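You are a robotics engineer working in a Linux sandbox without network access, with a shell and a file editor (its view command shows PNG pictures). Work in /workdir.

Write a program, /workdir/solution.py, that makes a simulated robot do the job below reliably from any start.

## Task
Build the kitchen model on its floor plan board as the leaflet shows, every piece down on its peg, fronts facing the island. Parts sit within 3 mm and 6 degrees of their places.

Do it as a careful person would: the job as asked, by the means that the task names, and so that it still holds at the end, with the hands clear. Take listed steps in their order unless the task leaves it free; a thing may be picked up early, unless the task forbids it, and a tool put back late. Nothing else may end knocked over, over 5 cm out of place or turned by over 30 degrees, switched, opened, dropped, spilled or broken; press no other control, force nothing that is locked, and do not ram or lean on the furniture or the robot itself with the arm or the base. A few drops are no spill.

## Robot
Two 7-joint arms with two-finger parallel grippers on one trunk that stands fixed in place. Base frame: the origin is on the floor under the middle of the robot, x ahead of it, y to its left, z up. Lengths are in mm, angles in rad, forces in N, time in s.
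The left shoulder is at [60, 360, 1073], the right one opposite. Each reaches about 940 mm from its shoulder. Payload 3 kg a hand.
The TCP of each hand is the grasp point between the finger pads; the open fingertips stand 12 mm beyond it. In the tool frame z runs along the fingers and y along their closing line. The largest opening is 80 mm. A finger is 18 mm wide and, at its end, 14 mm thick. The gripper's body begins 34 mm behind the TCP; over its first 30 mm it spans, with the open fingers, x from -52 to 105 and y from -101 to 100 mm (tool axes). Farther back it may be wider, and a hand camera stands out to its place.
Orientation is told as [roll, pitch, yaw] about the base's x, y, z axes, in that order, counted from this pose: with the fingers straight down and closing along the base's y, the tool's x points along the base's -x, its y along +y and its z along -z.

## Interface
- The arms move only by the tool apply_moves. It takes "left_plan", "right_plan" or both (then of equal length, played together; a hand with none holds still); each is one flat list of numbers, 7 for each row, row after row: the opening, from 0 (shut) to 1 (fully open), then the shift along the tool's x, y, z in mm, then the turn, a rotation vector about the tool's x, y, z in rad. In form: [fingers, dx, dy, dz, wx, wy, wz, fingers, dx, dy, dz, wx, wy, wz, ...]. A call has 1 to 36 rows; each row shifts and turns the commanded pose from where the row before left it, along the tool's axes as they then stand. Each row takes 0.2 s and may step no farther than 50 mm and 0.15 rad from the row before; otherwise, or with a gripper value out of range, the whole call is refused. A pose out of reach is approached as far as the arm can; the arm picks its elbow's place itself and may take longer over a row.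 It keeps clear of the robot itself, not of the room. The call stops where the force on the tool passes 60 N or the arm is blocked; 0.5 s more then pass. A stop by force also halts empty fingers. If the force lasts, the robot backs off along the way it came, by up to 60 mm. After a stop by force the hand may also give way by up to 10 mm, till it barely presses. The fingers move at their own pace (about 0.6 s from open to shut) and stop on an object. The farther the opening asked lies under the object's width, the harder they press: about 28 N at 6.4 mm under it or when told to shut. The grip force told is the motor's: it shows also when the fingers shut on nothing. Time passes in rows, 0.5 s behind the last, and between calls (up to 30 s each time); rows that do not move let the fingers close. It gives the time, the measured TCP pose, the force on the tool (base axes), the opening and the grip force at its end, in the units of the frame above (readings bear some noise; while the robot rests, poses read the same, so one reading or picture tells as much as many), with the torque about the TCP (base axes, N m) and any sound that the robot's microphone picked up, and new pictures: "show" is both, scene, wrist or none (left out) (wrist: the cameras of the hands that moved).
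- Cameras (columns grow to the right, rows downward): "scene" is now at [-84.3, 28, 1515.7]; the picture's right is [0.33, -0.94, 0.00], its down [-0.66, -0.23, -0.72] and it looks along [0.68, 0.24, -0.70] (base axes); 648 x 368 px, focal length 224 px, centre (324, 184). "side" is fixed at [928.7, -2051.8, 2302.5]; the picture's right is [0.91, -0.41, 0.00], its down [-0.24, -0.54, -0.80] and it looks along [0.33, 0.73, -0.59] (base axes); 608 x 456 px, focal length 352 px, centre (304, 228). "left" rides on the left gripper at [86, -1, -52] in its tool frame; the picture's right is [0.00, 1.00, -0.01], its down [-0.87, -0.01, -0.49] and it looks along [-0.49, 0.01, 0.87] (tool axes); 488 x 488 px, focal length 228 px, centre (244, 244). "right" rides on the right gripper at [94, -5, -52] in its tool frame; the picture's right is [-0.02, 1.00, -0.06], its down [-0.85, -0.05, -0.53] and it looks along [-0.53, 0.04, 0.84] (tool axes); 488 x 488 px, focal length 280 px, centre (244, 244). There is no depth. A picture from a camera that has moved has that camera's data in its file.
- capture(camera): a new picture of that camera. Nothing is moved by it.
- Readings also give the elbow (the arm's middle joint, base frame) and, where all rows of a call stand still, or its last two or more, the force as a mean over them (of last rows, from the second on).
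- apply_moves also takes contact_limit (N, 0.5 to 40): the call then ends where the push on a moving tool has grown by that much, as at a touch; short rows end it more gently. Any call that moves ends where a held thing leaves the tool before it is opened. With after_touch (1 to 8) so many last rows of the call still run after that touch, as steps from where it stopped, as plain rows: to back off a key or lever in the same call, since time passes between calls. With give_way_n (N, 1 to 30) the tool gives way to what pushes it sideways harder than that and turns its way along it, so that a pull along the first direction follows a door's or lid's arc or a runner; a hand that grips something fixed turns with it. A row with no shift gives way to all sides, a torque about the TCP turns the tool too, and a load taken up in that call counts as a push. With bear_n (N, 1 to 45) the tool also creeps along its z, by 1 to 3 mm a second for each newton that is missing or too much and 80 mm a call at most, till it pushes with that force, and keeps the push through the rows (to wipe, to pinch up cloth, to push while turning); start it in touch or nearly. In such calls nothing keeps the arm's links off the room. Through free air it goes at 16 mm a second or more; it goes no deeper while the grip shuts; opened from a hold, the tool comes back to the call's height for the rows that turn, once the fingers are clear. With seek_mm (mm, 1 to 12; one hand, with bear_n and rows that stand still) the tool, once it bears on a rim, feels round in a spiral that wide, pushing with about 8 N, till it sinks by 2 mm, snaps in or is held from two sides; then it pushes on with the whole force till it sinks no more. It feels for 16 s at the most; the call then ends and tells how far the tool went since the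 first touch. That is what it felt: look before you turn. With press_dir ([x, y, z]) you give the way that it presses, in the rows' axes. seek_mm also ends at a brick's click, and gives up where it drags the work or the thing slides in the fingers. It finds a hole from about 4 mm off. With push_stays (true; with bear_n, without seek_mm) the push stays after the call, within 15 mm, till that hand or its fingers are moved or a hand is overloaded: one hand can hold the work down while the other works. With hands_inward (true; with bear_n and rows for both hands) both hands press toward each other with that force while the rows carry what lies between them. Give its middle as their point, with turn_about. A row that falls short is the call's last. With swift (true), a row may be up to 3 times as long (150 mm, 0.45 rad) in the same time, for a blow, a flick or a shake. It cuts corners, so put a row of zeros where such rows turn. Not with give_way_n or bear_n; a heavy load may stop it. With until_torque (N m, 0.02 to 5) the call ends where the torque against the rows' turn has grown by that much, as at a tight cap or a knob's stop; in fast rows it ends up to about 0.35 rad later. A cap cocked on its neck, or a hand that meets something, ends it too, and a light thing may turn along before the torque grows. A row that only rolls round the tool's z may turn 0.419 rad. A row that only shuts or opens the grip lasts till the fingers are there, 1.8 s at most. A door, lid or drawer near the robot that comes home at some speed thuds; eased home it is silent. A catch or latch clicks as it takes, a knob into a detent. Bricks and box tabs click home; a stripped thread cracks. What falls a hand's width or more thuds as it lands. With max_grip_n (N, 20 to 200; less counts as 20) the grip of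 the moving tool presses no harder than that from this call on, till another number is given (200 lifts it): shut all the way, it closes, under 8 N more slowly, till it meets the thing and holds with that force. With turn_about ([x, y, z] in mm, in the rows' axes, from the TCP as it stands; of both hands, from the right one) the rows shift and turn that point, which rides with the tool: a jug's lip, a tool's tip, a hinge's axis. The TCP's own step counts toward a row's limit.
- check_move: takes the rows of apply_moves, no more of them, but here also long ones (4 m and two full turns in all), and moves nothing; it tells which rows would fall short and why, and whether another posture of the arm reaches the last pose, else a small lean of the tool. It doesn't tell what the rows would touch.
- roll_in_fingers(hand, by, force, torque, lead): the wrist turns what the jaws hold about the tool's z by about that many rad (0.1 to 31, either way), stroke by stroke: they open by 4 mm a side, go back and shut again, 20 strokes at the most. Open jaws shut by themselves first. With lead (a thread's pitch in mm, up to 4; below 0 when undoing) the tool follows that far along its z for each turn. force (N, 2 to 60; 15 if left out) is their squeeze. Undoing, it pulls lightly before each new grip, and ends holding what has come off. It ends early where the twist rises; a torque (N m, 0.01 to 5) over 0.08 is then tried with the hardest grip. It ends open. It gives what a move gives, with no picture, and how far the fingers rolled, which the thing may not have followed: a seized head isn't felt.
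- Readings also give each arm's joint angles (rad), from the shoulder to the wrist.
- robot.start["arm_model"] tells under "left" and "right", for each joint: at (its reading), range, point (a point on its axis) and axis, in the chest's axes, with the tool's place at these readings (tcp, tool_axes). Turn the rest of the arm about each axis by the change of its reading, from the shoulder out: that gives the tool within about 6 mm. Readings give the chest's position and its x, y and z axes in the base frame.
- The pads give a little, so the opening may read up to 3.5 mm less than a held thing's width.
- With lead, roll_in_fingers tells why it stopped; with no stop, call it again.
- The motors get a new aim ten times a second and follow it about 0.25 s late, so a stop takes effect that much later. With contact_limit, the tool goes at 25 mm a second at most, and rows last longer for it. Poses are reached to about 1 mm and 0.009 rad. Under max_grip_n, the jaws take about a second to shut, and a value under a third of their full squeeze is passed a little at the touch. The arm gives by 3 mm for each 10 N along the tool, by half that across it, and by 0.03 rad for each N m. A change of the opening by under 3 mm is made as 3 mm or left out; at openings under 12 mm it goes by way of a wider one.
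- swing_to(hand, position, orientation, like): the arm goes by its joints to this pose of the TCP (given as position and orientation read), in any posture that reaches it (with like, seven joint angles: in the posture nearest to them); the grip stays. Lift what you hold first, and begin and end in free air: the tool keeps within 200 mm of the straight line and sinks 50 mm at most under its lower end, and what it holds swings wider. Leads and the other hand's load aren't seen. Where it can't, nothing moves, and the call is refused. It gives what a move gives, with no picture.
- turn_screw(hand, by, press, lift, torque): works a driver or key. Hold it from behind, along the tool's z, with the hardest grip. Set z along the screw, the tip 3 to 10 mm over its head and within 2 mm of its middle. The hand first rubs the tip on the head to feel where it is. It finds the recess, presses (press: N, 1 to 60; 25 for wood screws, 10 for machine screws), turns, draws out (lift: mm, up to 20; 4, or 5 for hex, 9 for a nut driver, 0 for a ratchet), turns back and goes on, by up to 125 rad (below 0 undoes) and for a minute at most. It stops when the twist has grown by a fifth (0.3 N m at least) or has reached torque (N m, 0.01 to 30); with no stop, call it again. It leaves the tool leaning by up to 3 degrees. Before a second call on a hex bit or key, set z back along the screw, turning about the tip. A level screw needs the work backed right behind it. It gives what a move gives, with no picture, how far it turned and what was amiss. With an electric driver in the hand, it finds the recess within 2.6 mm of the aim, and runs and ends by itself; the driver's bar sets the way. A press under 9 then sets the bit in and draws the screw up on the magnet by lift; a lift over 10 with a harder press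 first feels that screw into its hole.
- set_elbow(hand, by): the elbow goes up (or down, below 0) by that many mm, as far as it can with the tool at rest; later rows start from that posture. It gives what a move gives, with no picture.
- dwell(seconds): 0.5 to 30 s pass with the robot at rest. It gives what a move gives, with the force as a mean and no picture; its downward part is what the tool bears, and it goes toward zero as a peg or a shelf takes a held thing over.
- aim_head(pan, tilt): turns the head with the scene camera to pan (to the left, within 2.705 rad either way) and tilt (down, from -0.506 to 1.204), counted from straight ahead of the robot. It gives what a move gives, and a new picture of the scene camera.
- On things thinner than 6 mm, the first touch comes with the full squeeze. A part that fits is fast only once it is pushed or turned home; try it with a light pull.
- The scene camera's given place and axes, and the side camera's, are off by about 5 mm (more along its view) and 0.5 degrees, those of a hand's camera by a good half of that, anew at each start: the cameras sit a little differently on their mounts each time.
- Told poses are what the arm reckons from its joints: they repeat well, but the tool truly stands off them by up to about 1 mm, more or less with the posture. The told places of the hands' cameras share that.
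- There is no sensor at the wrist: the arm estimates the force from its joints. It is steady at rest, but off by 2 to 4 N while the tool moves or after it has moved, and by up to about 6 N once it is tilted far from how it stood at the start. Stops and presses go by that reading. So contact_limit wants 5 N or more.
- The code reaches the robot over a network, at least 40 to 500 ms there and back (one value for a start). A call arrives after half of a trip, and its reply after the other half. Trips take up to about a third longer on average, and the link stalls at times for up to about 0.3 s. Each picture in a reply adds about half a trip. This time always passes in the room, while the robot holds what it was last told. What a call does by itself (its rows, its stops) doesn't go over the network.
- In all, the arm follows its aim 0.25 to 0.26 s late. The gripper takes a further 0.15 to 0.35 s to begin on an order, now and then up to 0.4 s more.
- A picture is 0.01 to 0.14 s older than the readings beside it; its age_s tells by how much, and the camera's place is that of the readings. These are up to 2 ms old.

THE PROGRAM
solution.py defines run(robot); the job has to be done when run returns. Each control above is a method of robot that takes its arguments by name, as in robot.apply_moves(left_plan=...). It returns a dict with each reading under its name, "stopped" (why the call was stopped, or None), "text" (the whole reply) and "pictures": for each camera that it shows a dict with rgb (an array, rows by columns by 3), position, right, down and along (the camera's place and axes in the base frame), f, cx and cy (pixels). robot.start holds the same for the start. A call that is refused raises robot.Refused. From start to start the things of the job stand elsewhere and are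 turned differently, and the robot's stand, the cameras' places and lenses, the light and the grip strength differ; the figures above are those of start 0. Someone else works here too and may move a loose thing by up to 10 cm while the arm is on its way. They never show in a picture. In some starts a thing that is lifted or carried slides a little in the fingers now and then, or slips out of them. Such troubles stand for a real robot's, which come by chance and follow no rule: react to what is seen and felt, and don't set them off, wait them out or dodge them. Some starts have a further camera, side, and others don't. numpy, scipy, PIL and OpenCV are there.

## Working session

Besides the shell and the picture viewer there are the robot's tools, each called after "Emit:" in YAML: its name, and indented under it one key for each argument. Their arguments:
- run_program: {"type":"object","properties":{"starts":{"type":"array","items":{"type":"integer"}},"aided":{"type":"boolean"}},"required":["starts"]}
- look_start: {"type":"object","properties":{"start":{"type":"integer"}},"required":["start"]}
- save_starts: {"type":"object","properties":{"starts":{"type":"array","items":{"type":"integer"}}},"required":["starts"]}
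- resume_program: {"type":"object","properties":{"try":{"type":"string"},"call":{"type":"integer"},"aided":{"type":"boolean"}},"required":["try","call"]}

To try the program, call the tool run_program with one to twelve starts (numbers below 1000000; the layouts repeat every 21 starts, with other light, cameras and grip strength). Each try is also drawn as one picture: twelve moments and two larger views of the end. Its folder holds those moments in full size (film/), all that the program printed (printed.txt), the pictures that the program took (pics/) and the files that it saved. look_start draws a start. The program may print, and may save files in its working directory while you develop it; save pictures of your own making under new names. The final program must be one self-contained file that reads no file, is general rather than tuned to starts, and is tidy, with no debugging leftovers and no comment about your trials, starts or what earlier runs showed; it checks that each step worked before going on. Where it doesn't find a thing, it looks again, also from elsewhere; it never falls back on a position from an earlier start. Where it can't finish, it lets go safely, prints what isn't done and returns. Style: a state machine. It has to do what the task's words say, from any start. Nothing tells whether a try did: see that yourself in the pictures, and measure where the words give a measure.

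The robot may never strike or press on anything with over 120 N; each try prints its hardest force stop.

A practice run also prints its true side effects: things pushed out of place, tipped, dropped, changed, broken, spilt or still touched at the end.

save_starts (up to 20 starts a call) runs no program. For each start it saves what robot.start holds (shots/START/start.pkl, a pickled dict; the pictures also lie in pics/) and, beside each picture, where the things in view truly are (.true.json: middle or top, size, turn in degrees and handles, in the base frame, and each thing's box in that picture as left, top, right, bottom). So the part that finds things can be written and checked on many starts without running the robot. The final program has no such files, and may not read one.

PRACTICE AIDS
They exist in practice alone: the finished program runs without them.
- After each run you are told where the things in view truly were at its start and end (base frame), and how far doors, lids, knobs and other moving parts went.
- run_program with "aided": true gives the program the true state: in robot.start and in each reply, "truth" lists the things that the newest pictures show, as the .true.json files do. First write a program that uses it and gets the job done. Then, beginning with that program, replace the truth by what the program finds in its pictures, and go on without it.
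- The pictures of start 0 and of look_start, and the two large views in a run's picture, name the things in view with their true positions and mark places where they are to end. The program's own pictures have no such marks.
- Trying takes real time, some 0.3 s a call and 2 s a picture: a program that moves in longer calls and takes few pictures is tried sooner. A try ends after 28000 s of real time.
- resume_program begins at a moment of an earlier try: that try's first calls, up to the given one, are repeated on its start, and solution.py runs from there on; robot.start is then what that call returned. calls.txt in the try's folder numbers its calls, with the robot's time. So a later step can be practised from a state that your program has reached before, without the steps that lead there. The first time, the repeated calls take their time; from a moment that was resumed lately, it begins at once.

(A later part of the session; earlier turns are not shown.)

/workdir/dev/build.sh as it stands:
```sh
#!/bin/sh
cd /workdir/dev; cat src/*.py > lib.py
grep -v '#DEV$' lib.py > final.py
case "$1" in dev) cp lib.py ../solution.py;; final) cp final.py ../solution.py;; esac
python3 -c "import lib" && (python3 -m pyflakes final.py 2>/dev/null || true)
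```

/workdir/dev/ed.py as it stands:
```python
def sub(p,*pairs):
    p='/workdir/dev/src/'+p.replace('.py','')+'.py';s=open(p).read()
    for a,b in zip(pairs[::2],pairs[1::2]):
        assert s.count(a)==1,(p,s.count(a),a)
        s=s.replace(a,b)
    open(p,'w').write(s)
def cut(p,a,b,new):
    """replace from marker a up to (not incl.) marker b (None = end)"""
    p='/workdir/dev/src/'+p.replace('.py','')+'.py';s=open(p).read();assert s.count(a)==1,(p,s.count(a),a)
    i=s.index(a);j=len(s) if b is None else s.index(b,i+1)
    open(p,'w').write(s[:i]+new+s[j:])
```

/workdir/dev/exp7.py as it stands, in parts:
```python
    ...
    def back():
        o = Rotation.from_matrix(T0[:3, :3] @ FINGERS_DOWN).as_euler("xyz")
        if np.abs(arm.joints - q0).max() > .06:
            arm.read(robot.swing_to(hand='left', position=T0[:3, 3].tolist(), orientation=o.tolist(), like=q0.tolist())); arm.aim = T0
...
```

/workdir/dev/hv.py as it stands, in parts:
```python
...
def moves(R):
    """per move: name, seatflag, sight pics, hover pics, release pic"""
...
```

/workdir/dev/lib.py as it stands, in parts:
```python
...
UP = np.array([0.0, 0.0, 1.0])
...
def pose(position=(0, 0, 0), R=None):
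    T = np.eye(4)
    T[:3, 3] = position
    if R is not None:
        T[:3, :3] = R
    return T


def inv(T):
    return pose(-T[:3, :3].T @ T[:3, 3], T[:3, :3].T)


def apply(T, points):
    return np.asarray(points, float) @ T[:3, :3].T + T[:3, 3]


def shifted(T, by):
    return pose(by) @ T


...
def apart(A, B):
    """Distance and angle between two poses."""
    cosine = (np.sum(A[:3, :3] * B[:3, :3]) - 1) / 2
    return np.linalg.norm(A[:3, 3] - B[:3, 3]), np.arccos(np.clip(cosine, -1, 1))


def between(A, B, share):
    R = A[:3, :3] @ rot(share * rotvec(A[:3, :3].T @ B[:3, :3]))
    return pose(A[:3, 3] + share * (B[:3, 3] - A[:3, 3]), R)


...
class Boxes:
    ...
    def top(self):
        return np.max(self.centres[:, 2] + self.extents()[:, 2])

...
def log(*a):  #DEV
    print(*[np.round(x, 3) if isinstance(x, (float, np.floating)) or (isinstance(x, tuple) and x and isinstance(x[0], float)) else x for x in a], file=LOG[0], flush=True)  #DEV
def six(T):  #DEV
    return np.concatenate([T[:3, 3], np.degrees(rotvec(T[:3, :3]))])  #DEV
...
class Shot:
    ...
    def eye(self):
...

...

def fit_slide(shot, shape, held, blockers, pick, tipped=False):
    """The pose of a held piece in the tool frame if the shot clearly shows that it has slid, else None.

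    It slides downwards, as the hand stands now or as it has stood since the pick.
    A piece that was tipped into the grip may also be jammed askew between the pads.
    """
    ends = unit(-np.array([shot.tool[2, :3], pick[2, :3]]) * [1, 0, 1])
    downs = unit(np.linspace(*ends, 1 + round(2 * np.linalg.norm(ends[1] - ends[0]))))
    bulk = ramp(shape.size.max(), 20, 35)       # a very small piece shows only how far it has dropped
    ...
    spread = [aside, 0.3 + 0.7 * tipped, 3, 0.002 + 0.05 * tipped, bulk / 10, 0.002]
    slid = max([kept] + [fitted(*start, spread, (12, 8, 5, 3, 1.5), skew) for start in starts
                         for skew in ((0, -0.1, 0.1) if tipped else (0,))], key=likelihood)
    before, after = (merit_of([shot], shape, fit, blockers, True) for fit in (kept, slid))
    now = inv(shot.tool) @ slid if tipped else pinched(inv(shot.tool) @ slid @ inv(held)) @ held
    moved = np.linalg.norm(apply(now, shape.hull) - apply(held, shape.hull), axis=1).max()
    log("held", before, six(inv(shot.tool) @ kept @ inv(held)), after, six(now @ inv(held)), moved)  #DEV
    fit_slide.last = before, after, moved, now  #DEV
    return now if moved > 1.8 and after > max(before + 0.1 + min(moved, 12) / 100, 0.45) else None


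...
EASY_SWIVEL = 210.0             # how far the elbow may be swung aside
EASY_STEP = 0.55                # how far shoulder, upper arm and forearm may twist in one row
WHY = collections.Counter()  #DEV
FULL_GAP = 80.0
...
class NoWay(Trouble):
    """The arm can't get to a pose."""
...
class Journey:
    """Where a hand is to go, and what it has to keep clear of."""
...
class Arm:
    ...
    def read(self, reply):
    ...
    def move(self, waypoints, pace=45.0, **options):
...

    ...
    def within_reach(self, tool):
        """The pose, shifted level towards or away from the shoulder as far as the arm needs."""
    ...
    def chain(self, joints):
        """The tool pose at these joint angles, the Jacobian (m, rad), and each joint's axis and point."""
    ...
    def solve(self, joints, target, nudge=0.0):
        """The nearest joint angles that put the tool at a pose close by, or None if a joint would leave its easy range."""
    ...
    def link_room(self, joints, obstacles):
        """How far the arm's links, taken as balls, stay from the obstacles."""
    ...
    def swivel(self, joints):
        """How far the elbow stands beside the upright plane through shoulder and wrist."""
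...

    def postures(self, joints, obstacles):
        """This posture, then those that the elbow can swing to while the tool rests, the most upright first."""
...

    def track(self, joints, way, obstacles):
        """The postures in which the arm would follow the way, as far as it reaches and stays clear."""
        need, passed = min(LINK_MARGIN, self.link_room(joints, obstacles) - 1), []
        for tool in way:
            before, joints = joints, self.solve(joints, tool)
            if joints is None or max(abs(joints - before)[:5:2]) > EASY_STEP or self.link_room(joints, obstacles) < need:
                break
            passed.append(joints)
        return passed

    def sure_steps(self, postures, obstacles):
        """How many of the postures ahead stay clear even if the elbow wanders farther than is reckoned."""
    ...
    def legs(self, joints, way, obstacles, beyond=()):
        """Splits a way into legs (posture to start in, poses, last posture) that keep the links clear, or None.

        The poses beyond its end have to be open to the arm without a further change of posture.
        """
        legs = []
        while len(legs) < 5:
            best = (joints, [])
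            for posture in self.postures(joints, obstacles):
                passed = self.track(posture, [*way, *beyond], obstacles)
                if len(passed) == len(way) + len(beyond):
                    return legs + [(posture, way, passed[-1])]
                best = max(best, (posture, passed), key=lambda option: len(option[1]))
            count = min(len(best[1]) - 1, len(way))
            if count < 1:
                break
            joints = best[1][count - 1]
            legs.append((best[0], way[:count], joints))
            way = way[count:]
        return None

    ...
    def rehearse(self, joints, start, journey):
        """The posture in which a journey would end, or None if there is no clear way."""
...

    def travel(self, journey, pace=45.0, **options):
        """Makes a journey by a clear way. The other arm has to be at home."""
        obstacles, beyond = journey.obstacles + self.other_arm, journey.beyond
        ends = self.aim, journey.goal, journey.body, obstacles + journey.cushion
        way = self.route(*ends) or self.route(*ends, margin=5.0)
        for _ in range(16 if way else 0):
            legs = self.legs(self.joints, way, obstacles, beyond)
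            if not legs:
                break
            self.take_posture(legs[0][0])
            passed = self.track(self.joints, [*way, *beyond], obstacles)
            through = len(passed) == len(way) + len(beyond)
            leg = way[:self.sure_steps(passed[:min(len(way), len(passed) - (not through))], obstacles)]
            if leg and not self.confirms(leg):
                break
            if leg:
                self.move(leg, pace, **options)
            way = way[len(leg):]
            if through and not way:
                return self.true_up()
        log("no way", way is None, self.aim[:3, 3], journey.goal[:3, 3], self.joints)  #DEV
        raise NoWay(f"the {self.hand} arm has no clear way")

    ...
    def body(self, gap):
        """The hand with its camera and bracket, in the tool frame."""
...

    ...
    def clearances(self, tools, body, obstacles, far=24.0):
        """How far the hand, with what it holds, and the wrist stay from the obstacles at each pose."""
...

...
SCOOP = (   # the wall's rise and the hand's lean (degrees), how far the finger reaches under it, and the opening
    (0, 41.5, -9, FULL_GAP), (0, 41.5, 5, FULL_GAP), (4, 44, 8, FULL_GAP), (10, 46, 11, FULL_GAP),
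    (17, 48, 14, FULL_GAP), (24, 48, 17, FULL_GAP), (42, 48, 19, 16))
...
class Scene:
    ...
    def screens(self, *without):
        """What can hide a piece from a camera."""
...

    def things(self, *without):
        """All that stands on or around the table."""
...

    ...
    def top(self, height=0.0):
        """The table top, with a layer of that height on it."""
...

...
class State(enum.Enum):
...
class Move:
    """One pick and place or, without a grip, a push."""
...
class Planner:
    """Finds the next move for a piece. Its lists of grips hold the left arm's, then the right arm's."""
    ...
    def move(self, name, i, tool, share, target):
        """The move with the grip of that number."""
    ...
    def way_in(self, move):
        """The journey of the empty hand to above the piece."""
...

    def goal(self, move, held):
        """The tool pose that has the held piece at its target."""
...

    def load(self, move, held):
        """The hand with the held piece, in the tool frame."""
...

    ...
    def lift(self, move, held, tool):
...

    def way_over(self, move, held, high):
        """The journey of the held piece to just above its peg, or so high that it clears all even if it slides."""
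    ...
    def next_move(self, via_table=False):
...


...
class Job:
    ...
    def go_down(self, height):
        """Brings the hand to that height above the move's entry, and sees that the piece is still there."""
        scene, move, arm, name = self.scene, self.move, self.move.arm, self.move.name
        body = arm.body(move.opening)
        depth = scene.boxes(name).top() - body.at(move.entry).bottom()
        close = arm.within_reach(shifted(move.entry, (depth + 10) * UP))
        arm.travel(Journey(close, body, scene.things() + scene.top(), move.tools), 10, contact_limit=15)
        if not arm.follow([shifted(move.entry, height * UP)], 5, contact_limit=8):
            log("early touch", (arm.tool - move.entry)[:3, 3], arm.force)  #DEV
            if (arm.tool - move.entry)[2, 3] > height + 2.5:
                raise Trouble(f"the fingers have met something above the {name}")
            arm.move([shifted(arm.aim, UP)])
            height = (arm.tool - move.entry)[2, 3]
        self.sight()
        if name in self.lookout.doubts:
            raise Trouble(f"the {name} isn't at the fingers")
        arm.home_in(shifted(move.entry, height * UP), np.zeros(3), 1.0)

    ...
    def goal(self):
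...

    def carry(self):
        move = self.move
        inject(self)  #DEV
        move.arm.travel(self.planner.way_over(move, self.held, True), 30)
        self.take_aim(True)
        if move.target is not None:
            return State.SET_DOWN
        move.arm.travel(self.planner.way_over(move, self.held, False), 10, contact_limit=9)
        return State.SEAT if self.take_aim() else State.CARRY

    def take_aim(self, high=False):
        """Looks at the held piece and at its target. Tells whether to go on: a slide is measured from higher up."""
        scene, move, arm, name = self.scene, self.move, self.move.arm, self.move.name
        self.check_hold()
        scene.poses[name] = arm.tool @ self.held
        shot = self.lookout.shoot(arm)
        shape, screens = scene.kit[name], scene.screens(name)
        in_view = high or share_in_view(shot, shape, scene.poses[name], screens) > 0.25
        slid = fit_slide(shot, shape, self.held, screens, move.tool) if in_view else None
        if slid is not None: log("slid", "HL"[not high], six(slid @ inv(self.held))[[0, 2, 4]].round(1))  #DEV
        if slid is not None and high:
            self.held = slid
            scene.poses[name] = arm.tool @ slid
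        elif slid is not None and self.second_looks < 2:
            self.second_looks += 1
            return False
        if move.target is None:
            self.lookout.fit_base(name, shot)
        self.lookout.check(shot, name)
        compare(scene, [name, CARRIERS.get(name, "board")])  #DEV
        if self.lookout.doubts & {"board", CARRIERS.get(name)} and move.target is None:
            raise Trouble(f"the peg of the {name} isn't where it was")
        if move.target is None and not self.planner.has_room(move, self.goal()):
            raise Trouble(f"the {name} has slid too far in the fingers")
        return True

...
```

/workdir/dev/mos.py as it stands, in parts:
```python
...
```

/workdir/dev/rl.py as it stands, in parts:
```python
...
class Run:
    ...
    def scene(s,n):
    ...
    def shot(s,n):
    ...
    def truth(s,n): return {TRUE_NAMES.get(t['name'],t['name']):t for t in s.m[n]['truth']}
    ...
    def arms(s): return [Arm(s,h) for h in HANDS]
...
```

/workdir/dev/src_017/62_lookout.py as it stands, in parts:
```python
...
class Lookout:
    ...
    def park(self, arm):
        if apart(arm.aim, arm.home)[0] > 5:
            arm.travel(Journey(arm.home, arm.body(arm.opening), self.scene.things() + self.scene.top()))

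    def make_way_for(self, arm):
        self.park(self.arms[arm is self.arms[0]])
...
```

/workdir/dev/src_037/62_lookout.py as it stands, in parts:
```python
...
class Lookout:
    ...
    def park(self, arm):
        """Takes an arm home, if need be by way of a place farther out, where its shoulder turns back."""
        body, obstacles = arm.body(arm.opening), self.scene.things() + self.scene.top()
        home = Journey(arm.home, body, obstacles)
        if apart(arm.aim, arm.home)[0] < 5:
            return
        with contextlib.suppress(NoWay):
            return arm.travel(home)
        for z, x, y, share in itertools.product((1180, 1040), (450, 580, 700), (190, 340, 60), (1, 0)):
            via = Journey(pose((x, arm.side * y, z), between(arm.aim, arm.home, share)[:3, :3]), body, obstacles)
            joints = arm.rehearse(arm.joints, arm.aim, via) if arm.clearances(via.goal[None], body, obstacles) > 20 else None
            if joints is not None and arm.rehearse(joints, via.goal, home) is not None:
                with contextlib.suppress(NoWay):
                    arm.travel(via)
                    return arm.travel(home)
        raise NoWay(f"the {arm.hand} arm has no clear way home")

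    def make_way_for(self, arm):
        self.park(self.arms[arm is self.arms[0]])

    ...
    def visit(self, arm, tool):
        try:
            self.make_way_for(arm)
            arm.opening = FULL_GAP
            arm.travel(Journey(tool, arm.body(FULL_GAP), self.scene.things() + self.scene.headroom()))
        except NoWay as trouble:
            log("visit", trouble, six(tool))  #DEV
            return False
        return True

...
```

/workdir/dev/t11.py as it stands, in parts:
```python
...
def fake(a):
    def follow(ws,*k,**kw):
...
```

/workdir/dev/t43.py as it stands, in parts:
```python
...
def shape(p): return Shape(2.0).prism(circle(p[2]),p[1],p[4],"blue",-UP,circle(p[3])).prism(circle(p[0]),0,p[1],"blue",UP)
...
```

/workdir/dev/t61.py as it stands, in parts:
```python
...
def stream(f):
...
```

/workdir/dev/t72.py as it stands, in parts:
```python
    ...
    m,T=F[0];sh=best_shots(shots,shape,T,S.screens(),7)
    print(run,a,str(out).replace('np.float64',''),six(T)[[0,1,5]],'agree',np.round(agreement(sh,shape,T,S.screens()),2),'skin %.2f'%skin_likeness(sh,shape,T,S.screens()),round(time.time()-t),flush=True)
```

```bash
cd /workdir/dev; cat > t75.py <<'E'
from rl import *
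import re
LOG[0]=open('/dev/null','w')
for d in sorted(glob.glob('/workdir/runs/0[23]*_start*')):
    run=d.split('/')[-1]
    if not glob.glob(d+'/log.txt'): continue
    L=open(d+'/log.txt').read().split('\n')
    for i,l in enumerate(L):
        if l.startswith('== SCOOP'):
            j=next((j for j in range(i,len(L)) if L[j].startswith(('== CARRY','== SEARCH'))),None)
            if j is None or 'SEARCH' in L[j]: continue
            R=Run(run);last=[int(x.split()[1]) for x in L[i:j] if x.startswith('  pic')][-1];pick=R.m[last]['tool'];name='wall'
            k=next((k for k in range(j+1,len(L)) if L[k].startswith('==')),len(L))
            for n in [int(x.split()[1]) for x in L[j:k] if x.startswith('  pic')]:
                S=R.scene(n);sh=R.shot(n);shape=S.kit[name];held=inv(sh.tool)@S.poses[name];scr=S.screens(name);t=R.truth(n).get(name)
                r=fit_slide(sh,shape,held,scr,pick);a=fit_slide.last;t0=time.time()
                r2=fit_slide(sh,shape,held,scr,pick,True);b=fit_slide.last
                def err(h):
                    T=sh.tool@(held if h is None else h); return t and ((apply(T,shape.middle)-t['centre']).round(1),round(np.degrees(np.arccos(min(1,T[2,2]))),1),t['tilt'])
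                print(run,n,'%.2f %.2f %.2f'%(a[0],a[1],b[1]),r is not None,err(r),'|',r2 is not None,six(b[3]@inv(held)).round(1),err(r2),round(time.time()-t0,1))
E
python3 t75.py 2>&1 | sed 's/array//g; s/np.float64//g'; n=$(grep -n "TROUBLE SEAT" ../runs/037_start124/log.txt | head -1 | cut -d: -f1); sed -n "$((n-125)),$((n-62))p" ../runs/037_start124/log.txt | grep -v "ERR board\|^base" | cut -c1-130
```

```text
020_start47 448 0.25 0.91 0.92 True (([-0.3,  1.4, -1.1]), (87.7), 88) | True [-2.4 -1.2  6.4  0.5  2.4 -0.3] (([-0.2, -0.2, -1.1]), (87.7), 88) 0.3
024_start76 535 0.23 0.48 0.58 True (([-0.6,  0.7, -0.5]), (82.0), 82) | True [-2.2  0.1  2.   1.5 -7.2  0.4] (([ 2.6, -2.4,  0.4]), (82.9), 82) 0.3
024_start77 450 0.39 0.92 0.93 True (([ 0.7, -0.1, -0.4]), (81.8), 82) | True [-3.   0.2  3.6  0.8  8.2 -0.4] (([ 0.3, -0.3, -0.2]), (81.8), 82) 0.3
024_start77 643 0.27 0.90 0.92 True (([ 0.3,  0. , -0.2]), (81.6), 82) | True [-3.4 -0.   4.6  0.5  8.5 -0.5] (([ 0.4, -0.5, -0.1]), (81.7), 82) 0.3
025_start83 563 0.51 0.91 0.91 True (([ 0. ,  0.3, -0.5]), (85.9), 86) | True [-3.2 -0.4 -0.9 -0.1  4.4 -0. ] (([ 0.1,  0.1, -0.5]), (85.9), 86) 0.3
025_start85 482 0.26 0.91 0.93 True (([ 1.1,  1.3, -0.9]), (82.2), 82) | True [-2.3 -0.3  3.3  0.9  7.8 -0.6] (([ 0.1,  0.7, -0.8]), (82.2), 82) 0.3
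025_start89 526 0.18 0.49 0.82 True (([-1.6, -0.7,  0.1]), (82.6), 83) | True [-3.8 -0.5  3.9  1.7  7.4 -0.8] (([0.1, 0.4, 0.4]), (82.6), 83) 0.2
037_start125 422 0.24 0.79 0.90 True (([-1.6,  0.9, -1.9]), (81.3), 81) | True [-1.8  0.6  3.4  1.1  8.3 -0.6] (([-1.3,  0.8, -1.5]), (81.6), 81) 0.3
037_start126 960 0.11 0.43 0.47 False (([0.6, 4.5, 2.4]), (90.3), 81) | True [ 2.4  0.1  3.1  0.8 -9.  -0. ] (([0.1, 0.5, 0.6]), (81.3), 81) 0.3
037_start127 534 0.14 0.32 0.90 False (([-3.9, -1.1,  4.6]), (90.3), 86) | True [-4.2 -0.8  7.1  3.2  4.1 -1. ] (([ 0.5, -1.1, -0.7]), (86.2), 86) 0.2
sight microwave [ 0.36 -0.06  0.    0.   -0.    0.31] tool [ 0.04 -0.47  0.23  0.17 -0.11  0.4 ]
  ERR microwave [ 0.6 -0.5 -0.1] yaw 0.9 tilt 0.0 0
closed 29.4 29.949 [-2.4 -1.7  1.6]
== CARRY t=626.1
  TRUE moved microwave [733.0, 331.0, 802.0] -> [786.0, 95.0, 947.0] 0.0 -> -82.0 tilt 1
  pic 441 left
held 0.877 [ 0.13  0.06  0.01 -0.33 -0.01  0.01] 0.88 [ 0.36  0.   -0.05  0.   -0.15  0.  ] 0.385
  presence wide cabinet 0.558 48 0.481
  ERR microwave [-0.2 -0.8 -0.2] yaw 0.2 tilt 0.3 1
  TRUE moved microwave [786.0, 95.0, 947.0] -> [786.0, 95.0, 821.0] -82.0 -> -82.0 tilt 0
  pic 444 left
held 0.665 [ 0.    0.34 -0.   -0.03 -0.02  0.01] 0.828 [-0.03  0.    5.8   0.   -0.01  0.  ] 5.805
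slid L [-0.   5.8 -0. ]
== CARRY t=636.6
  TRUE moved microwave [786.0, 95.0, 821.0] -> [786.0, 95.0, 942.0] -82.0 -> -82.0 tilt 0
  pic 447 left
held 0.799 [ 0.06  0.26 -0.   -0.03 -0.02  0.01] 0.907 [ 0.09  0.    5.54  0.   -0.03  0.  ] 5.55
  ERR microwave [ 0.  -0.4  4.9] yaw -0.1 tilt 0.0 0
  TRUE moved microwave [786.0, 95.0, 942.0] -> [786.0, 95.0, 822.0] -82.0 -> -82.0 tilt 0
  pic 450 left
held 0.67 [ 0.09 -0.04 -0.   -0.01 -0.   -0.  ] 0.831 [ 0.18  0.    5.58  0.   -0.15  0.  ] 5.623
slid L [ 0.2  5.6 -0.1]
== CARRY t=645.0
  TRUE moved microwave [786.0, 95.0, 822.0] -> [786.0, 95.0, 942.0] -82.0 -> -82.0 tilt 0
  pic 453 left
held 0.799 [ 0.02  0.06 -0.   -0.02 -0.04  0.  ] 0.907 [ 0.06  0.    5.55  0.   -0.05  0.  ] 5.567
  ERR microwave [ 0.2 -0.1  5.7] yaw -0.1 tilt 0.0 0
  TRUE moved microwave [786.0, 95.0, 942.0] -> [786.0, 94.0, 822.0] -82.0 -> -82.0 tilt 0
  pic 456 left
held 0.672 [-0.02  0.14 -0.   -0.02 -0.02  0.  ] 0.833 [-0.06  0.    5.72  0.   -0.2   0.  ] 5.782
slid L [-0.1  5.7 -0.2]
  ERR microwave [ 0.1 -0.2  6.1] yaw -0.1 tilt 0.0 0
== SEAT t=653.3
press [ 0.42  0.41 -5.22  0.   -0.    0.05] [-3.9 -0.7  1.3] stopped in row 6 (left hand): the force on the tool changed by as muc
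press [ 0.3   0.49 -5.22  0.11  0.    0.05] [-3.5 -0.5  1.9] stopped in row 7 (left hand): the force on the tool changed by as muc
tried microwave [-0.02 -0.04  0.  ] 5.22
  TRUE moved microwave [786.0, 94.0, 822.0] -> [786.0, 102.0, 818.0] -82.0 -> -82.0 tilt 0
  pic 461 left
held 0.581 [-0.02  0.15  0.    0.    0.    0.  ] 0.789 [-0.09  0.    5.96  0.    0.11  0.  ] 5.987
slid L [-0.1  6.   0.1]
  ERR microwave [ 0.  -0.7  5.8] yaw -0.1 tilt 0.0 0
press [ 0.99  0.09 -5.42 -0.11  0.23 -0.14] [-2.3 -2.8  1.9] stopped in row 5 (left hand): the force on the tool changed by as muc
press [ 0.98  0.19 -5.42 -0.11  0.23 -0.14] [-1.5 -3.8  2.5] stopped in row 7 (left hand): the force on the tool changed by as muc
tried microwave [ 0.92 -0.08 -0.  ] 5.42
  pic 469 left
held 0.562 [ 0.01 -0.05  0.   -0.04 -0.04 -0.  ] 0.772 [ 0.47  0.    4.83  0.   -0.19  0.  ] 4.9
slid L [ 0.5  4.8 -0.2]
  ERR microwave [0.5 0.3 5.6] yaw 0.1 tilt 0.1 1
press [-1.65 -0.14 -5.52  0.11 -0.29 -0.16] [-0.9  1.2  1.7] stopped in row 5 (left hand): the force on the tool changed by as muc
press [-2.89  0.09 -5.51  0.17 -0.17 -0.16] [-2.7  0.8  2. ] stopped in row 6 (left hand): the force on the tool changed by as muc
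tried microwave [-1.37 -0.11  0.  ] 5.52
  TRUE moved microwave [785.0, 103.0, 817.0] -> [786.0, 99.0, 818.0] -82.0 -> -82.0 tilt 2
```

```bash
cd /workdir/dev; python3 - <<'E'
from ed import *
sub('35_hunt','''def fit_slide(shot, shape, held, blockers, pick, tipped=False):''','''def fit_slide(shot, shape, held, blockers, pick, tipped=False, suspected=False):''')
sub('35_hunt','''    return now if moved > 1.8 and after > max(before + 0.1 + min(moved, 12) / 100, 0.45) else None
''','''    gain = (0.1 + min(moved, 12) / 100) * (0.4 if suspected else 1)
    return now if moved > 1.8 and after > max(before + gain, 0.45) else None
''')
sub('70_job','''        slid = fit_slide(shot, shape, self.held, screens, move.tool) if in_view else None
''','''        tipped, suspected = len(move.stroke) > 1, high and self.second_looks > 0
        slid = fit_slide(shot, shape, self.held, screens, move.tool, tipped, suspected) if in_view else None
''')
E
sh build.sh
cat > t76.py <<'E'
from rl import *
R=Run('037_start122');S=R.scene(537);arms=R.arms();a=arms[0]
a.joints=np.array([-1.87,-1.,1.96,2.33,1.36,0.93,-0.13]);a.tool=a.aim=shifted(R.m[537]['tool'],14*UP)
print(six(a.chain(a.joints)[0]),six(a.aim),'wall y',apply(S.table,[[-300,478,0],[0,478,0]]),six(S.table))
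obs=S.things('island')+S.top()+a.other_arm
print('room',a.link_room(a.joints,obs),'swivel',a.swivel(a.joints),a.chain(a.joints)[3])
tool=a.chain(a.joints)[0]
a.limits=a.model['range']
for sense in (-1,1):
    q,way=a.joints,sense*np.linalg.svd(a.chain(a.joints)[1])[2][-1]
    for _ in range(16):
        idle=np.linalg.svd(a.chain(q)[1])[2][-1];way=idle*np.sign(idle@way);q=a.solve(q,tool,.25*way)
        if q is None: break
        print(sense,q,round(a.link_room(q,obs)),round(a.swivel(q)))
print(a.model['range'].T)
import t61
for m in t61.stream(R.d+'/moves.pkl'):
    if 526<m['n']<545: print(m['n'],m['hand'],len(m['way']),m['q0'],m['q1'],m['way'][-1][:3,3])
E
python3 t76.py
```

```text
[ 538.83  368.02  792.14   65.33 -167.51    0.74] [ 538.9   370.3   792.3    64.92 -167.88   -0.  ] wall y [[332.85 522.44 730.06]
 [632.55 508.96 730.06]] [611.07  31.44 730.06   0.     0.    -2.58]
room 140.48037536180007 swivel -224.40316582749813 [[  60.1   360.   1072.9 ]
 [  60.1   360.   1072.9 ]
 [ 138.43  105.85 1243.63]
 [ 216.4   112.21 1217.27]
 [ 482.37  302.42  999.77]
 [ 482.37  302.42  999.77]
 [ 538.87  368.94  892.13]]
-1 [-1.95 -0.86  2.04  2.34  1.25  0.8  -0.09] 142 -195
-1 [-2.04 -0.74  2.14  2.35  1.14  0.69 -0.04] 143 -165
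-1 [-2.15 -0.64  2.25  2.37  1.02  0.59  0.02] 146 -136
-1 [-2.27 -0.56  2.36  2.38  0.89  0.51  0.1 ] 141 -110
-1 [-2.39 -0.5   2.48  2.4   0.76  0.45  0.18] 135 -87
-1 [-2.53 -0.45  2.6   2.41  0.63  0.41  0.27] 129 -67
-1 [-2.67 -0.42  2.72  2.43  0.5   0.37  0.36] 108 -49
-1 [-2.81 -0.39  2.84  2.44  0.37  0.35  0.46] 88 -34
1 [-1.81 -1.15  1.89  2.32  1.46  1.07 -0.15] 140 -250
1 [-1.76 -1.31  1.83  2.32  1.55  1.22 -0.16] 140 -269
1 [-1.72 -1.48  1.77  2.32  1.65  1.37 -0.16] 140 -280
1 [-1.69 -1.64  1.73  2.33  1.74  1.52 -0.14] 140 -284
[[-2.86 -1.73 -2.86  0.1  -2.86 -0.58 -3.65]
 [ 2.86  1.73  2.86  3.04  2.86  3.12  2.08]]
528 right 30 [ 0.75  0.47 -0.28  1.98  0.2   0.72 -1.31] [ 0.36 -0.76 -0.12  1.85 -0.09  2.04  0.23] [ 300. -340. 1400.]
532 left 22 [-0.96 -0.9   0.37  1.82  0.34  2.15 -0.53] [-1.74 -0.94  1.74  2.37  1.2   1.03 -0.07] [539.4  370.67 866.73]
535 left 11 [-1.74 -0.94  1.74  2.37  1.2   1.03 -0.07] [-1.87 -1.    1.96  2.33  1.36  0.93 -0.13] [538.75 370.17 792.71]
536 left 6 [-1.87 -1.    1.96  2.33  1.36  0.93 -0.13] [-1.89 -1.02  2.    2.32  1.39  0.92 -0.15] [538.75 370.17 777.57]
538 left 6 [-1.89 -1.02  2.    2.32  1.39  0.92 -0.15] [-1.89 -1.02  2.    2.32  1.39  0.92 -0.15] [538.75 370.17 777.57]
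539 left 4 [-1.89 -1.02  2.    2.32  1.39  0.92 -0.15] [-1.87 -1.    1.96  2.33  1.36  0.93 -0.13] [538.75 370.17 792.  ]
540 left 4 [-1.87 -1.    1.96  2.33  1.36  0.93 -0.13] [-1.84 -0.99  1.92  2.34  1.32  0.94 -0.12] [538.75 370.17 807.  ]
541 left 4 [-1.84 -0.99  1.92  2.34  1.32  0.94 -0.12] [-1.82 -0.97  1.88  2.35  1.29  0.96 -0.1 ] [538.75 370.17 822.  ]
542 left 4 [-1.82 -0.97  1.88  2.35  1.29  0.96 -0.1 ] [-1.79 -0.95  1.83  2.36  1.25  0.98 -0.09] [538.75 370.17 837.  ]
543 left 4 [-1.79 -0.95  1.83  2.36  1.25  0.98 -0.09] [-1.76 -0.95  1.79  2.36  1.23  1.   -0.07] [538.75 370.17 852.  ]
544 left 4 [-1.76 -0.95  1.79  2.36  1.23  1.   -0.07] [-1.74 -0.94  1.75  2.37  1.19  1.02 -0.06] [538.75 370.17 867.  ]
```

```bash
cd /workdir/dev; python3 t61.py 037 | head -12 | cut -c1-230; python3 - <<'E'
import pickle,numpy as np
from t61 import *
R=pickle.load(open('/tmp/R037.pkl','rb'))
Q=np.array([m['q1'] for m in R]);print(len(Q))
for i in range(7): print(i+1,np.percentile(Q[:,i],[0,.5,2,10,50,90,98,99.5,100]))
import collections
print(collections.Counter((m['d'][-3:],m['hand'][0],m['n']//40*40) for m in R if abs(m['q1'][2])>1.3 or abs(m['q1'][0])>1.7))
E
```

```text
3989 [ 1.09  3.19  4.3   7.66  9.59 35.88]
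t126 632 l rows 10 10 err 36 q0 [ 0.37  0.6  -0.64  1.69  0.03  0.75  1.76] pred [ 0.51  0.53 -0.89  2.17 -0.14  0.78  1.96] real [ 0.64  0.62 -1.02  2.18  0.03  0.77  1.85] step 0.09 
t126 637 l rows 8 8 err 35 q0 [ 0.47  0.54 -0.84  2.18 -0.16  0.74  1.97] pred [ 0.43  0.61 -0.79  2.17 -0.12  0.68  1.97] real [ 0.55  0.7  -0.91  2.17  0.07  0.68  1.84] step 0.01 
t126 866 l rows 10 10 err 25 q0 [ 0.3   0.47 -0.72  2.16 -0.68  0.53  1.89] pred [ 0.26  0.64 -0.68  2.13 -0.65  0.42  1.96] real [ 0.36  0.7  -0.77  2.14 -0.5   0.38  1.85] step 0.02 
t128 238 l rows 8 8 err 25 q0 [-0.22  0.47 -0.21  2.22 -0.36  0.49  1.95] pred [-0.22  0.56 -0.21  2.2  -0.37  0.43  1.96] real [-0.08  0.58 -0.34  2.21 -0.2   0.41  1.85] step 0.01 
t126 636 l rows 4 4 err 16 q0 [ 0.41  0.48 -0.79  2.17 -0.24  0.79  2.04] pred [ 0.4   0.5  -0.77  2.17 -0.24  0.75  2.03] real [ 0.47  0.54 -0.84  2.18 -0.16  0.74  1.97] step 0.01 
t120 427 r rows 7 7 err 15 q0 [ 0.79  0.53  0.38  1.9  -0.23  0.45 -0.19] pred [ 1.02  0.73  0.25  1.49 -0.2   0.95  0.28] real [ 0.94  0.75  0.36  1.49 -0.3   0.96  0.33] step 0.11 
t120 379 r rows 27 27 err 13 q0 [-0.24 -0.76  0.13  1.85  0.1   2.05 -0.09] pred [ 0.31  0.67  0.93  1.86 -0.37  1.15  0.65] real [ 0.35  0.63  0.87  1.87 -0.32  1.14  0.62] step 0.23 
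t120 281 r rows 23 23 err 13 q0 [ 0.14  0.28  0.58  2.28 -0.26  0.64 -0.13] pred [-0.3  -0.77  0.16  1.85  0.12  2.05 -0.13] real [-0.24 -0.76  0.13  1.85  0.1   2.05 -0.09] step 0.26 
t121 504 r rows 28 28 err 12 q0 [ 0.25  1.06  0.57  1.01 -0.52  1.2  -0.85] pred [-0.42 -0.78  0.21  1.84  0.16  2.06 -0.2 ] real [-0.36 -0.77  0.18  1.85  0.14  2.05 -0.16] step 0.42 
t126 34 r rows 36 36 err 11 q0 [ 0.12  1.19  0.83  0.9  -0.39  0.87 -3.37] pred [-0.7  -1.3   0.56  2.8   0.54  1.59 -0.52] real [-0.67 -1.28  0.55  2.81  0.53  1.57 -0.49] step 0.24 
t125 325 l rows 10 10 err 11 q0 [ 1.13  0.69  0.04  1.75 -0.04  0.7   1.93] pred [ 1.14  0.77  0.04  1.73 -0.04  0.64  1.93] real [ 1.19  0.78 -0.02  1.73  0.03  0.64  1.88] step 0.01 
4281
1 [-1.9  -1.   -0.68 -0.29  0.25  0.86  1.15  1.33  2.15]
2 [-1.28 -1.06 -0.84 -0.12  0.61  0.99  1.17  1.3   1.47]
3 [-1.33 -0.97 -0.72 -0.44  0.05  0.49  0.76  1.2   2.  ]
4 [0.62 0.79 0.89 1.12 1.84 2.49 2.8  2.93 2.99]
5 [-1.26 -1.12 -0.92 -0.59 -0.08  0.41  0.78  1.13  1.39]
6 [0.11 0.17 0.27 0.44 0.81 1.3  2.04 2.08 2.17]
7 [-3.62 -3.39 -3.17 -2.2  -0.4   0.98  1.81  1.93  2.05]
Counter({('122', 'l', 520): 19, ('120', 'r', 200): 5, ('120', 'r', 160): 1, ('121', 'l', 120): 1, ('123', 'r', 1000): 1, ('125', 'r', 720): 1})
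```

```bash
cd /workdir/dev; python3 - <<'E'
from ed import *
sub('40_arm','''EASY_STEP = 0.55 ''','''EASY_ROLLS = (1.2, 2.0)         # of the upper arm: where it can be helped, and at most
EASY_STEP = 0.55 ''')
sub('40_arm','''        legs = []
        while len(legs) < 5:
            best = (joints, [])
            for posture in self.postures(joints, obstacles):
                passed = self.track(posture, [*way, *beyond], obstacles)
''','''        return next(filter(None, (self.legs_within(roll, joints, way, obstacles, beyond) for roll in EASY_ROLLS)), None)

    def legs_within(self, roll, joints, way, obstacles, beyond):
        legs = []
        while len(legs) < 5:
            best = (joints, [])
            for posture in self.postures(joints, obstacles):
                passed = self.track(posture, [*way, *beyond], obstacles, max(roll, abs(joints[2]) + 0.1))
''')
sub('40_arm','''    def track(self, joints, way, obstacles):''','''    def track(self, joints, way, obstacles, roll=np.pi):''')
sub('40_arm','''            if joints is None or max(abs(joints - before)[:5:2]) > EASY_STEP or self.link_room(joints, obstacles) < need:
''','''            if (joints is None or abs(joints[2]) > roll or max(abs(joints - before)[:5:2]) > EASY_STEP
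                    or self.link_room(joints, obstacles) < need):
''')
sub('40_arm','''    def travel(self, journey, pace=45.0, **options):
        """Makes a journey by a clear way. The other arm has to be at home."""
''','''    def travel(self, journey, pace=45.0):
        """Makes a journey, if need be by way of a place high up, where the shoulder turns back."""
        with contextlib.suppress(NoWay):
            return self.go(journey, pace)
        points = [(x, self.side * y, z) for z, x, y in itertools.product((1040, 1180), (450, 580, 700), (190, 340, 60))]
        for point, share in itertools.product(points + [self.home[:3, 3]], (1, 0)):
            via = dataclasses.replace(journey, goal=pose(point, between(self.aim, journey.goal, share)[:3, :3]), beyond=())
            if self.clearances(via.goal[None], via.body, via.obstacles) > 20:
                joints = self.rehearse(self.joints, self.aim, via)
                if joints is not None and self.rehearse(joints, via.goal, journey) is not None:
                    log("VIA", point, share, self.joints)  #DEV
                    with contextlib.suppress(NoWay):
                        self.go(via, pace)
                        return self.go(journey, pace)
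        raise NoWay(f"the {self.hand} arm has no clear way")

    def go(self, journey, pace=45.0, **options):
        """Makes a journey by the simplest clear way. The other arm has to be at home."""
''')
sub('40_arm','''            through = len(passed) == len(way) + len(beyond)
            leg = way[:self.sure_steps(passed[:min(len(way), len(passed) - (not through))], obstacles)]
''','''            through = len(legs) == 1 and len(passed) == len(way) + len(beyond)
            leg = way[:self.sure_steps(passed[:min(len(legs[0][1]), len(passed) - (not through))], obstacles)]
''')
import re
s=open('src/62_lookout.py').read()
a=s.index('        """Takes an arm home, if need');b=s.index('    def make_way_for')
s=s[:a]+'''        if apart(arm.aim, arm.home)[0] > 5:
            arm.travel(Journey(arm.home, arm.body(arm.opening), self.scene.things() + self.scene.top()))

'''+s[b:]
s=s.replace('arm.travel(Journey(tool, arm.body(FULL_GAP)','arm.go(Journey(tool, arm.body(FULL_GAP)')
open('src/62_lookout.py','w').write(s)
sub('70_job','arm.travel(Journey(close,','arm.go(Journey(close,')
sub('70_job','move.arm.travel(self.planner.way_over(move, self.held, False)','move.arm.go(self.planner.way_over(move, self.held, False)')
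E
sh build.sh
cat > t77.py <<'E'
from rl import *
import t11
R=Run('037_start122');S=R.scene(537);arms=R.arms();a=arms[0]
for x in arms: t11.fake(x)
P=Planner(S,arms)
arms[1].joints=np.array([0.36,-0.76,-0.12,1.85,-0.09,2.04,0.23]);arms[1].aim=arms[1].tool=arms[1].home
a.joints=np.array([-.3,-.8,.12,1.83,.1,2.1,-.15]);a.joints=a.solve(a.joints,a.home);a.aim=a.tool=a.home
m=P.next_move();h=inv(m.grip)
a.travel(P.way_in(m));print(a.joints,t11.N);a.follow(m.tools);print(a.joints);a.follow([P.lift(m,h,a.aim)]);T=a.aim
a.travel(P.way_over(m,h,True));print(a.joints,t11.N)
a.joints=np.array([-1.87,-1.,1.96,2.33,1.36,0.93,-0.13]);a.tool=a.aim=T;t=time.time()
a.travel(P.way_over(m,h,True));print(a.joints,t11.N,time.time()-t)
E
python3 t77.py;  n=$(grep -n "TROUBLE CARRY" ../runs/037_start124/log.txt | head -1 | cut -d: -f1); sed -n "$((n-22)),$((n+6))p" ../runs/037_start124/log.txt | grep -v "ERR board\|^base" | cut -c1-170
```

```text
route island 1.554 1.77
move island left tool [538.75 370.17 777.57] [ 0.  0. -1.] 9.927 26.927 grip [30.96  0.   47.51] to [513.71   8.24 741.4 ] True 0.0
[ 0.05  0.17 -0.07  2.47  0.02  0.5   0.7 ] Counter({'swings': 2})
[ 0.03  0.41 -0.05  2.44  0.06  0.29  0.67]
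[ 0.43  0.46  0.18  2.2  -0.17  0.49  0.83] Counter({'swings': 2})
no way False [538.75 370.17 792.71] [510.64  39.05 813.06] [-1.87 -1.    1.96  2.33  1.36  0.93 -0.13]
VIA (450, 190.0, 1040) 1 [-1.87 -1.    1.96  2.33  1.36  0.93 -0.13]
[ 0.48  0.46  0.13  2.2  -0.12  0.49  0.8 ] Counter({'swings': 6}) 0.17085480690002441
[] []
found [] unsure [] missing []
== CHOOSE t=774.0
route microwave 0.587 2.589
move microwave left tool [748.96 330.05 839.21] [-0.13  0.22 -0.97] 29.949 46.949 grip [ 0.91  0.   91.2 ] to [785.41 100.62 760.  ] True 0.0
== REACH t=774.0
  pic 564 left
sight microwave [ 0.26 -0.18  0.    0.    0.    0.01] tool [ 13.79   0.05 -50.85   0.25  -0.1    0.14]
  ERR microwave [ 0.5 -0.5 -0.1] yaw -0.1 tilt 0.0 0
== GRASP t=790.3
  pic 568 left
sight microwave [ 0.08  0.19  0.   -0.   -0.   -0.39] tool [-0.09 -0.18  0.92  0.23 -0.1  -0.23]
  ERR microwave [ 0.7 -0.5 -0.1] yaw -0.5 tilt 0.0 0
closed 29.9 29.949 [-4.  -1.4  1.5]
== CARRY t=798.4
  TRUE moved microwave [748.0, 331.0, 802.0] -> [775.0, 99.0, 957.0] -60.0 -> -82.0 tilt 0
  pic 573 left
held 0.899 [-0.05  0.07  0.39 -0.18  0.   -0.03] 0.899 [-0.05  0.    0.39  0.    0.    0.  ] 0.395
  ERR microwave [-0.3 -0.3  0.4] yaw 0.2 tilt 0.3 0
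no way True [774.91  98.91 995.63] [786.66  94.38 862.87] [ 0.44  0.97 -0.07  0.75 -0.17  1.55 -1.02]
TROUBLE CARRY the left arm has no clear way
== RECOVER t=802.9
== CARRY t=804.6
  TRUE moved microwave [775.0, 99.0, 957.0] -> [748.0, 331.0, 838.0] -82.0 -> -60.0 tilt 1
  pic 577 left
held 0.894 [ 0.   -0.09  0.39 -0.16  0.01 -0.02] 0.894 [0.   0.   0.39 0.   0.01 0.  ] 0.399
  ERR microwave [ 0.1 -0.3  0.6] yaw -0.0 tilt 0.3 1
```

```bash
cd /workdir/dev; cat > t78.py <<'E'
from rl import *
import t11
R=Run('037_start124');S=R.scene(573);arms=R.arms();a=arms[0]
for x in arms: t11.fake(x)
P=Planner(S,arms)
a.joints=np.array([0.44,0.97,-0.07,0.75,-0.17,1.55,-1.02]);a.aim=a.tool=R.m[573]['tool'];h=inv(a.tool)@S.poses['microwave']
m=Move(State.GRASP,'microwave',a,[(R.m[568]['tool'],47)],29.95,inv(h),None,np.eye(4))
a.aim=P.way_over(m,h,True).goal
j=P.way_over(m,h,False);print(six(j.goal),six(a.aim))
print([ (six(a.within_reach(shifted(j.goal,z*UP)))[:3].round(),a.clearances(a.within_reach(shifted(j.goal,z*UP))[None],j.body,j.obstacles)) for z in range(0,140,20)])
a.go(j)
E
python3 t78.py 2>&1 | tail -12 | cut -c1-900
```

```text
[ 786.36   93.94  862.87 -110.22 -126.99  -14.41] [ 774.91   98.91  995.63 -110.22 -126.99  -14.41]
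[(array([786.,  94., 863.]), array([7.1])), (array([786.,  94., 883.]), array([7.52])), (array([785.,  94., 903.]), array([7.11])), (array([784.,  95., 923.]), array([6.36])), (array([782.,  96., 943.]), array([5.33])), (array([780.,  97., 963.]), array([5.12])), (array([777.,  98., 983.]), array([24.]))]
no way True [774.91  98.91 995.63] [786.36  93.94 862.87] [ 0.44  0.97 -0.07  0.75 -0.17  1.55 -1.02]
Traceback (most recent call last):
  File "/workdir/dev/t78.py", line 11, in <module>
    a.go(j)
    ~~~~^^^
  File "/workdir/dev/lib.py", line 1672, in go
    raise NoWay(f"the {self.hand} arm has no clear way")
lib.NoWay: the left arm has no clear way
```

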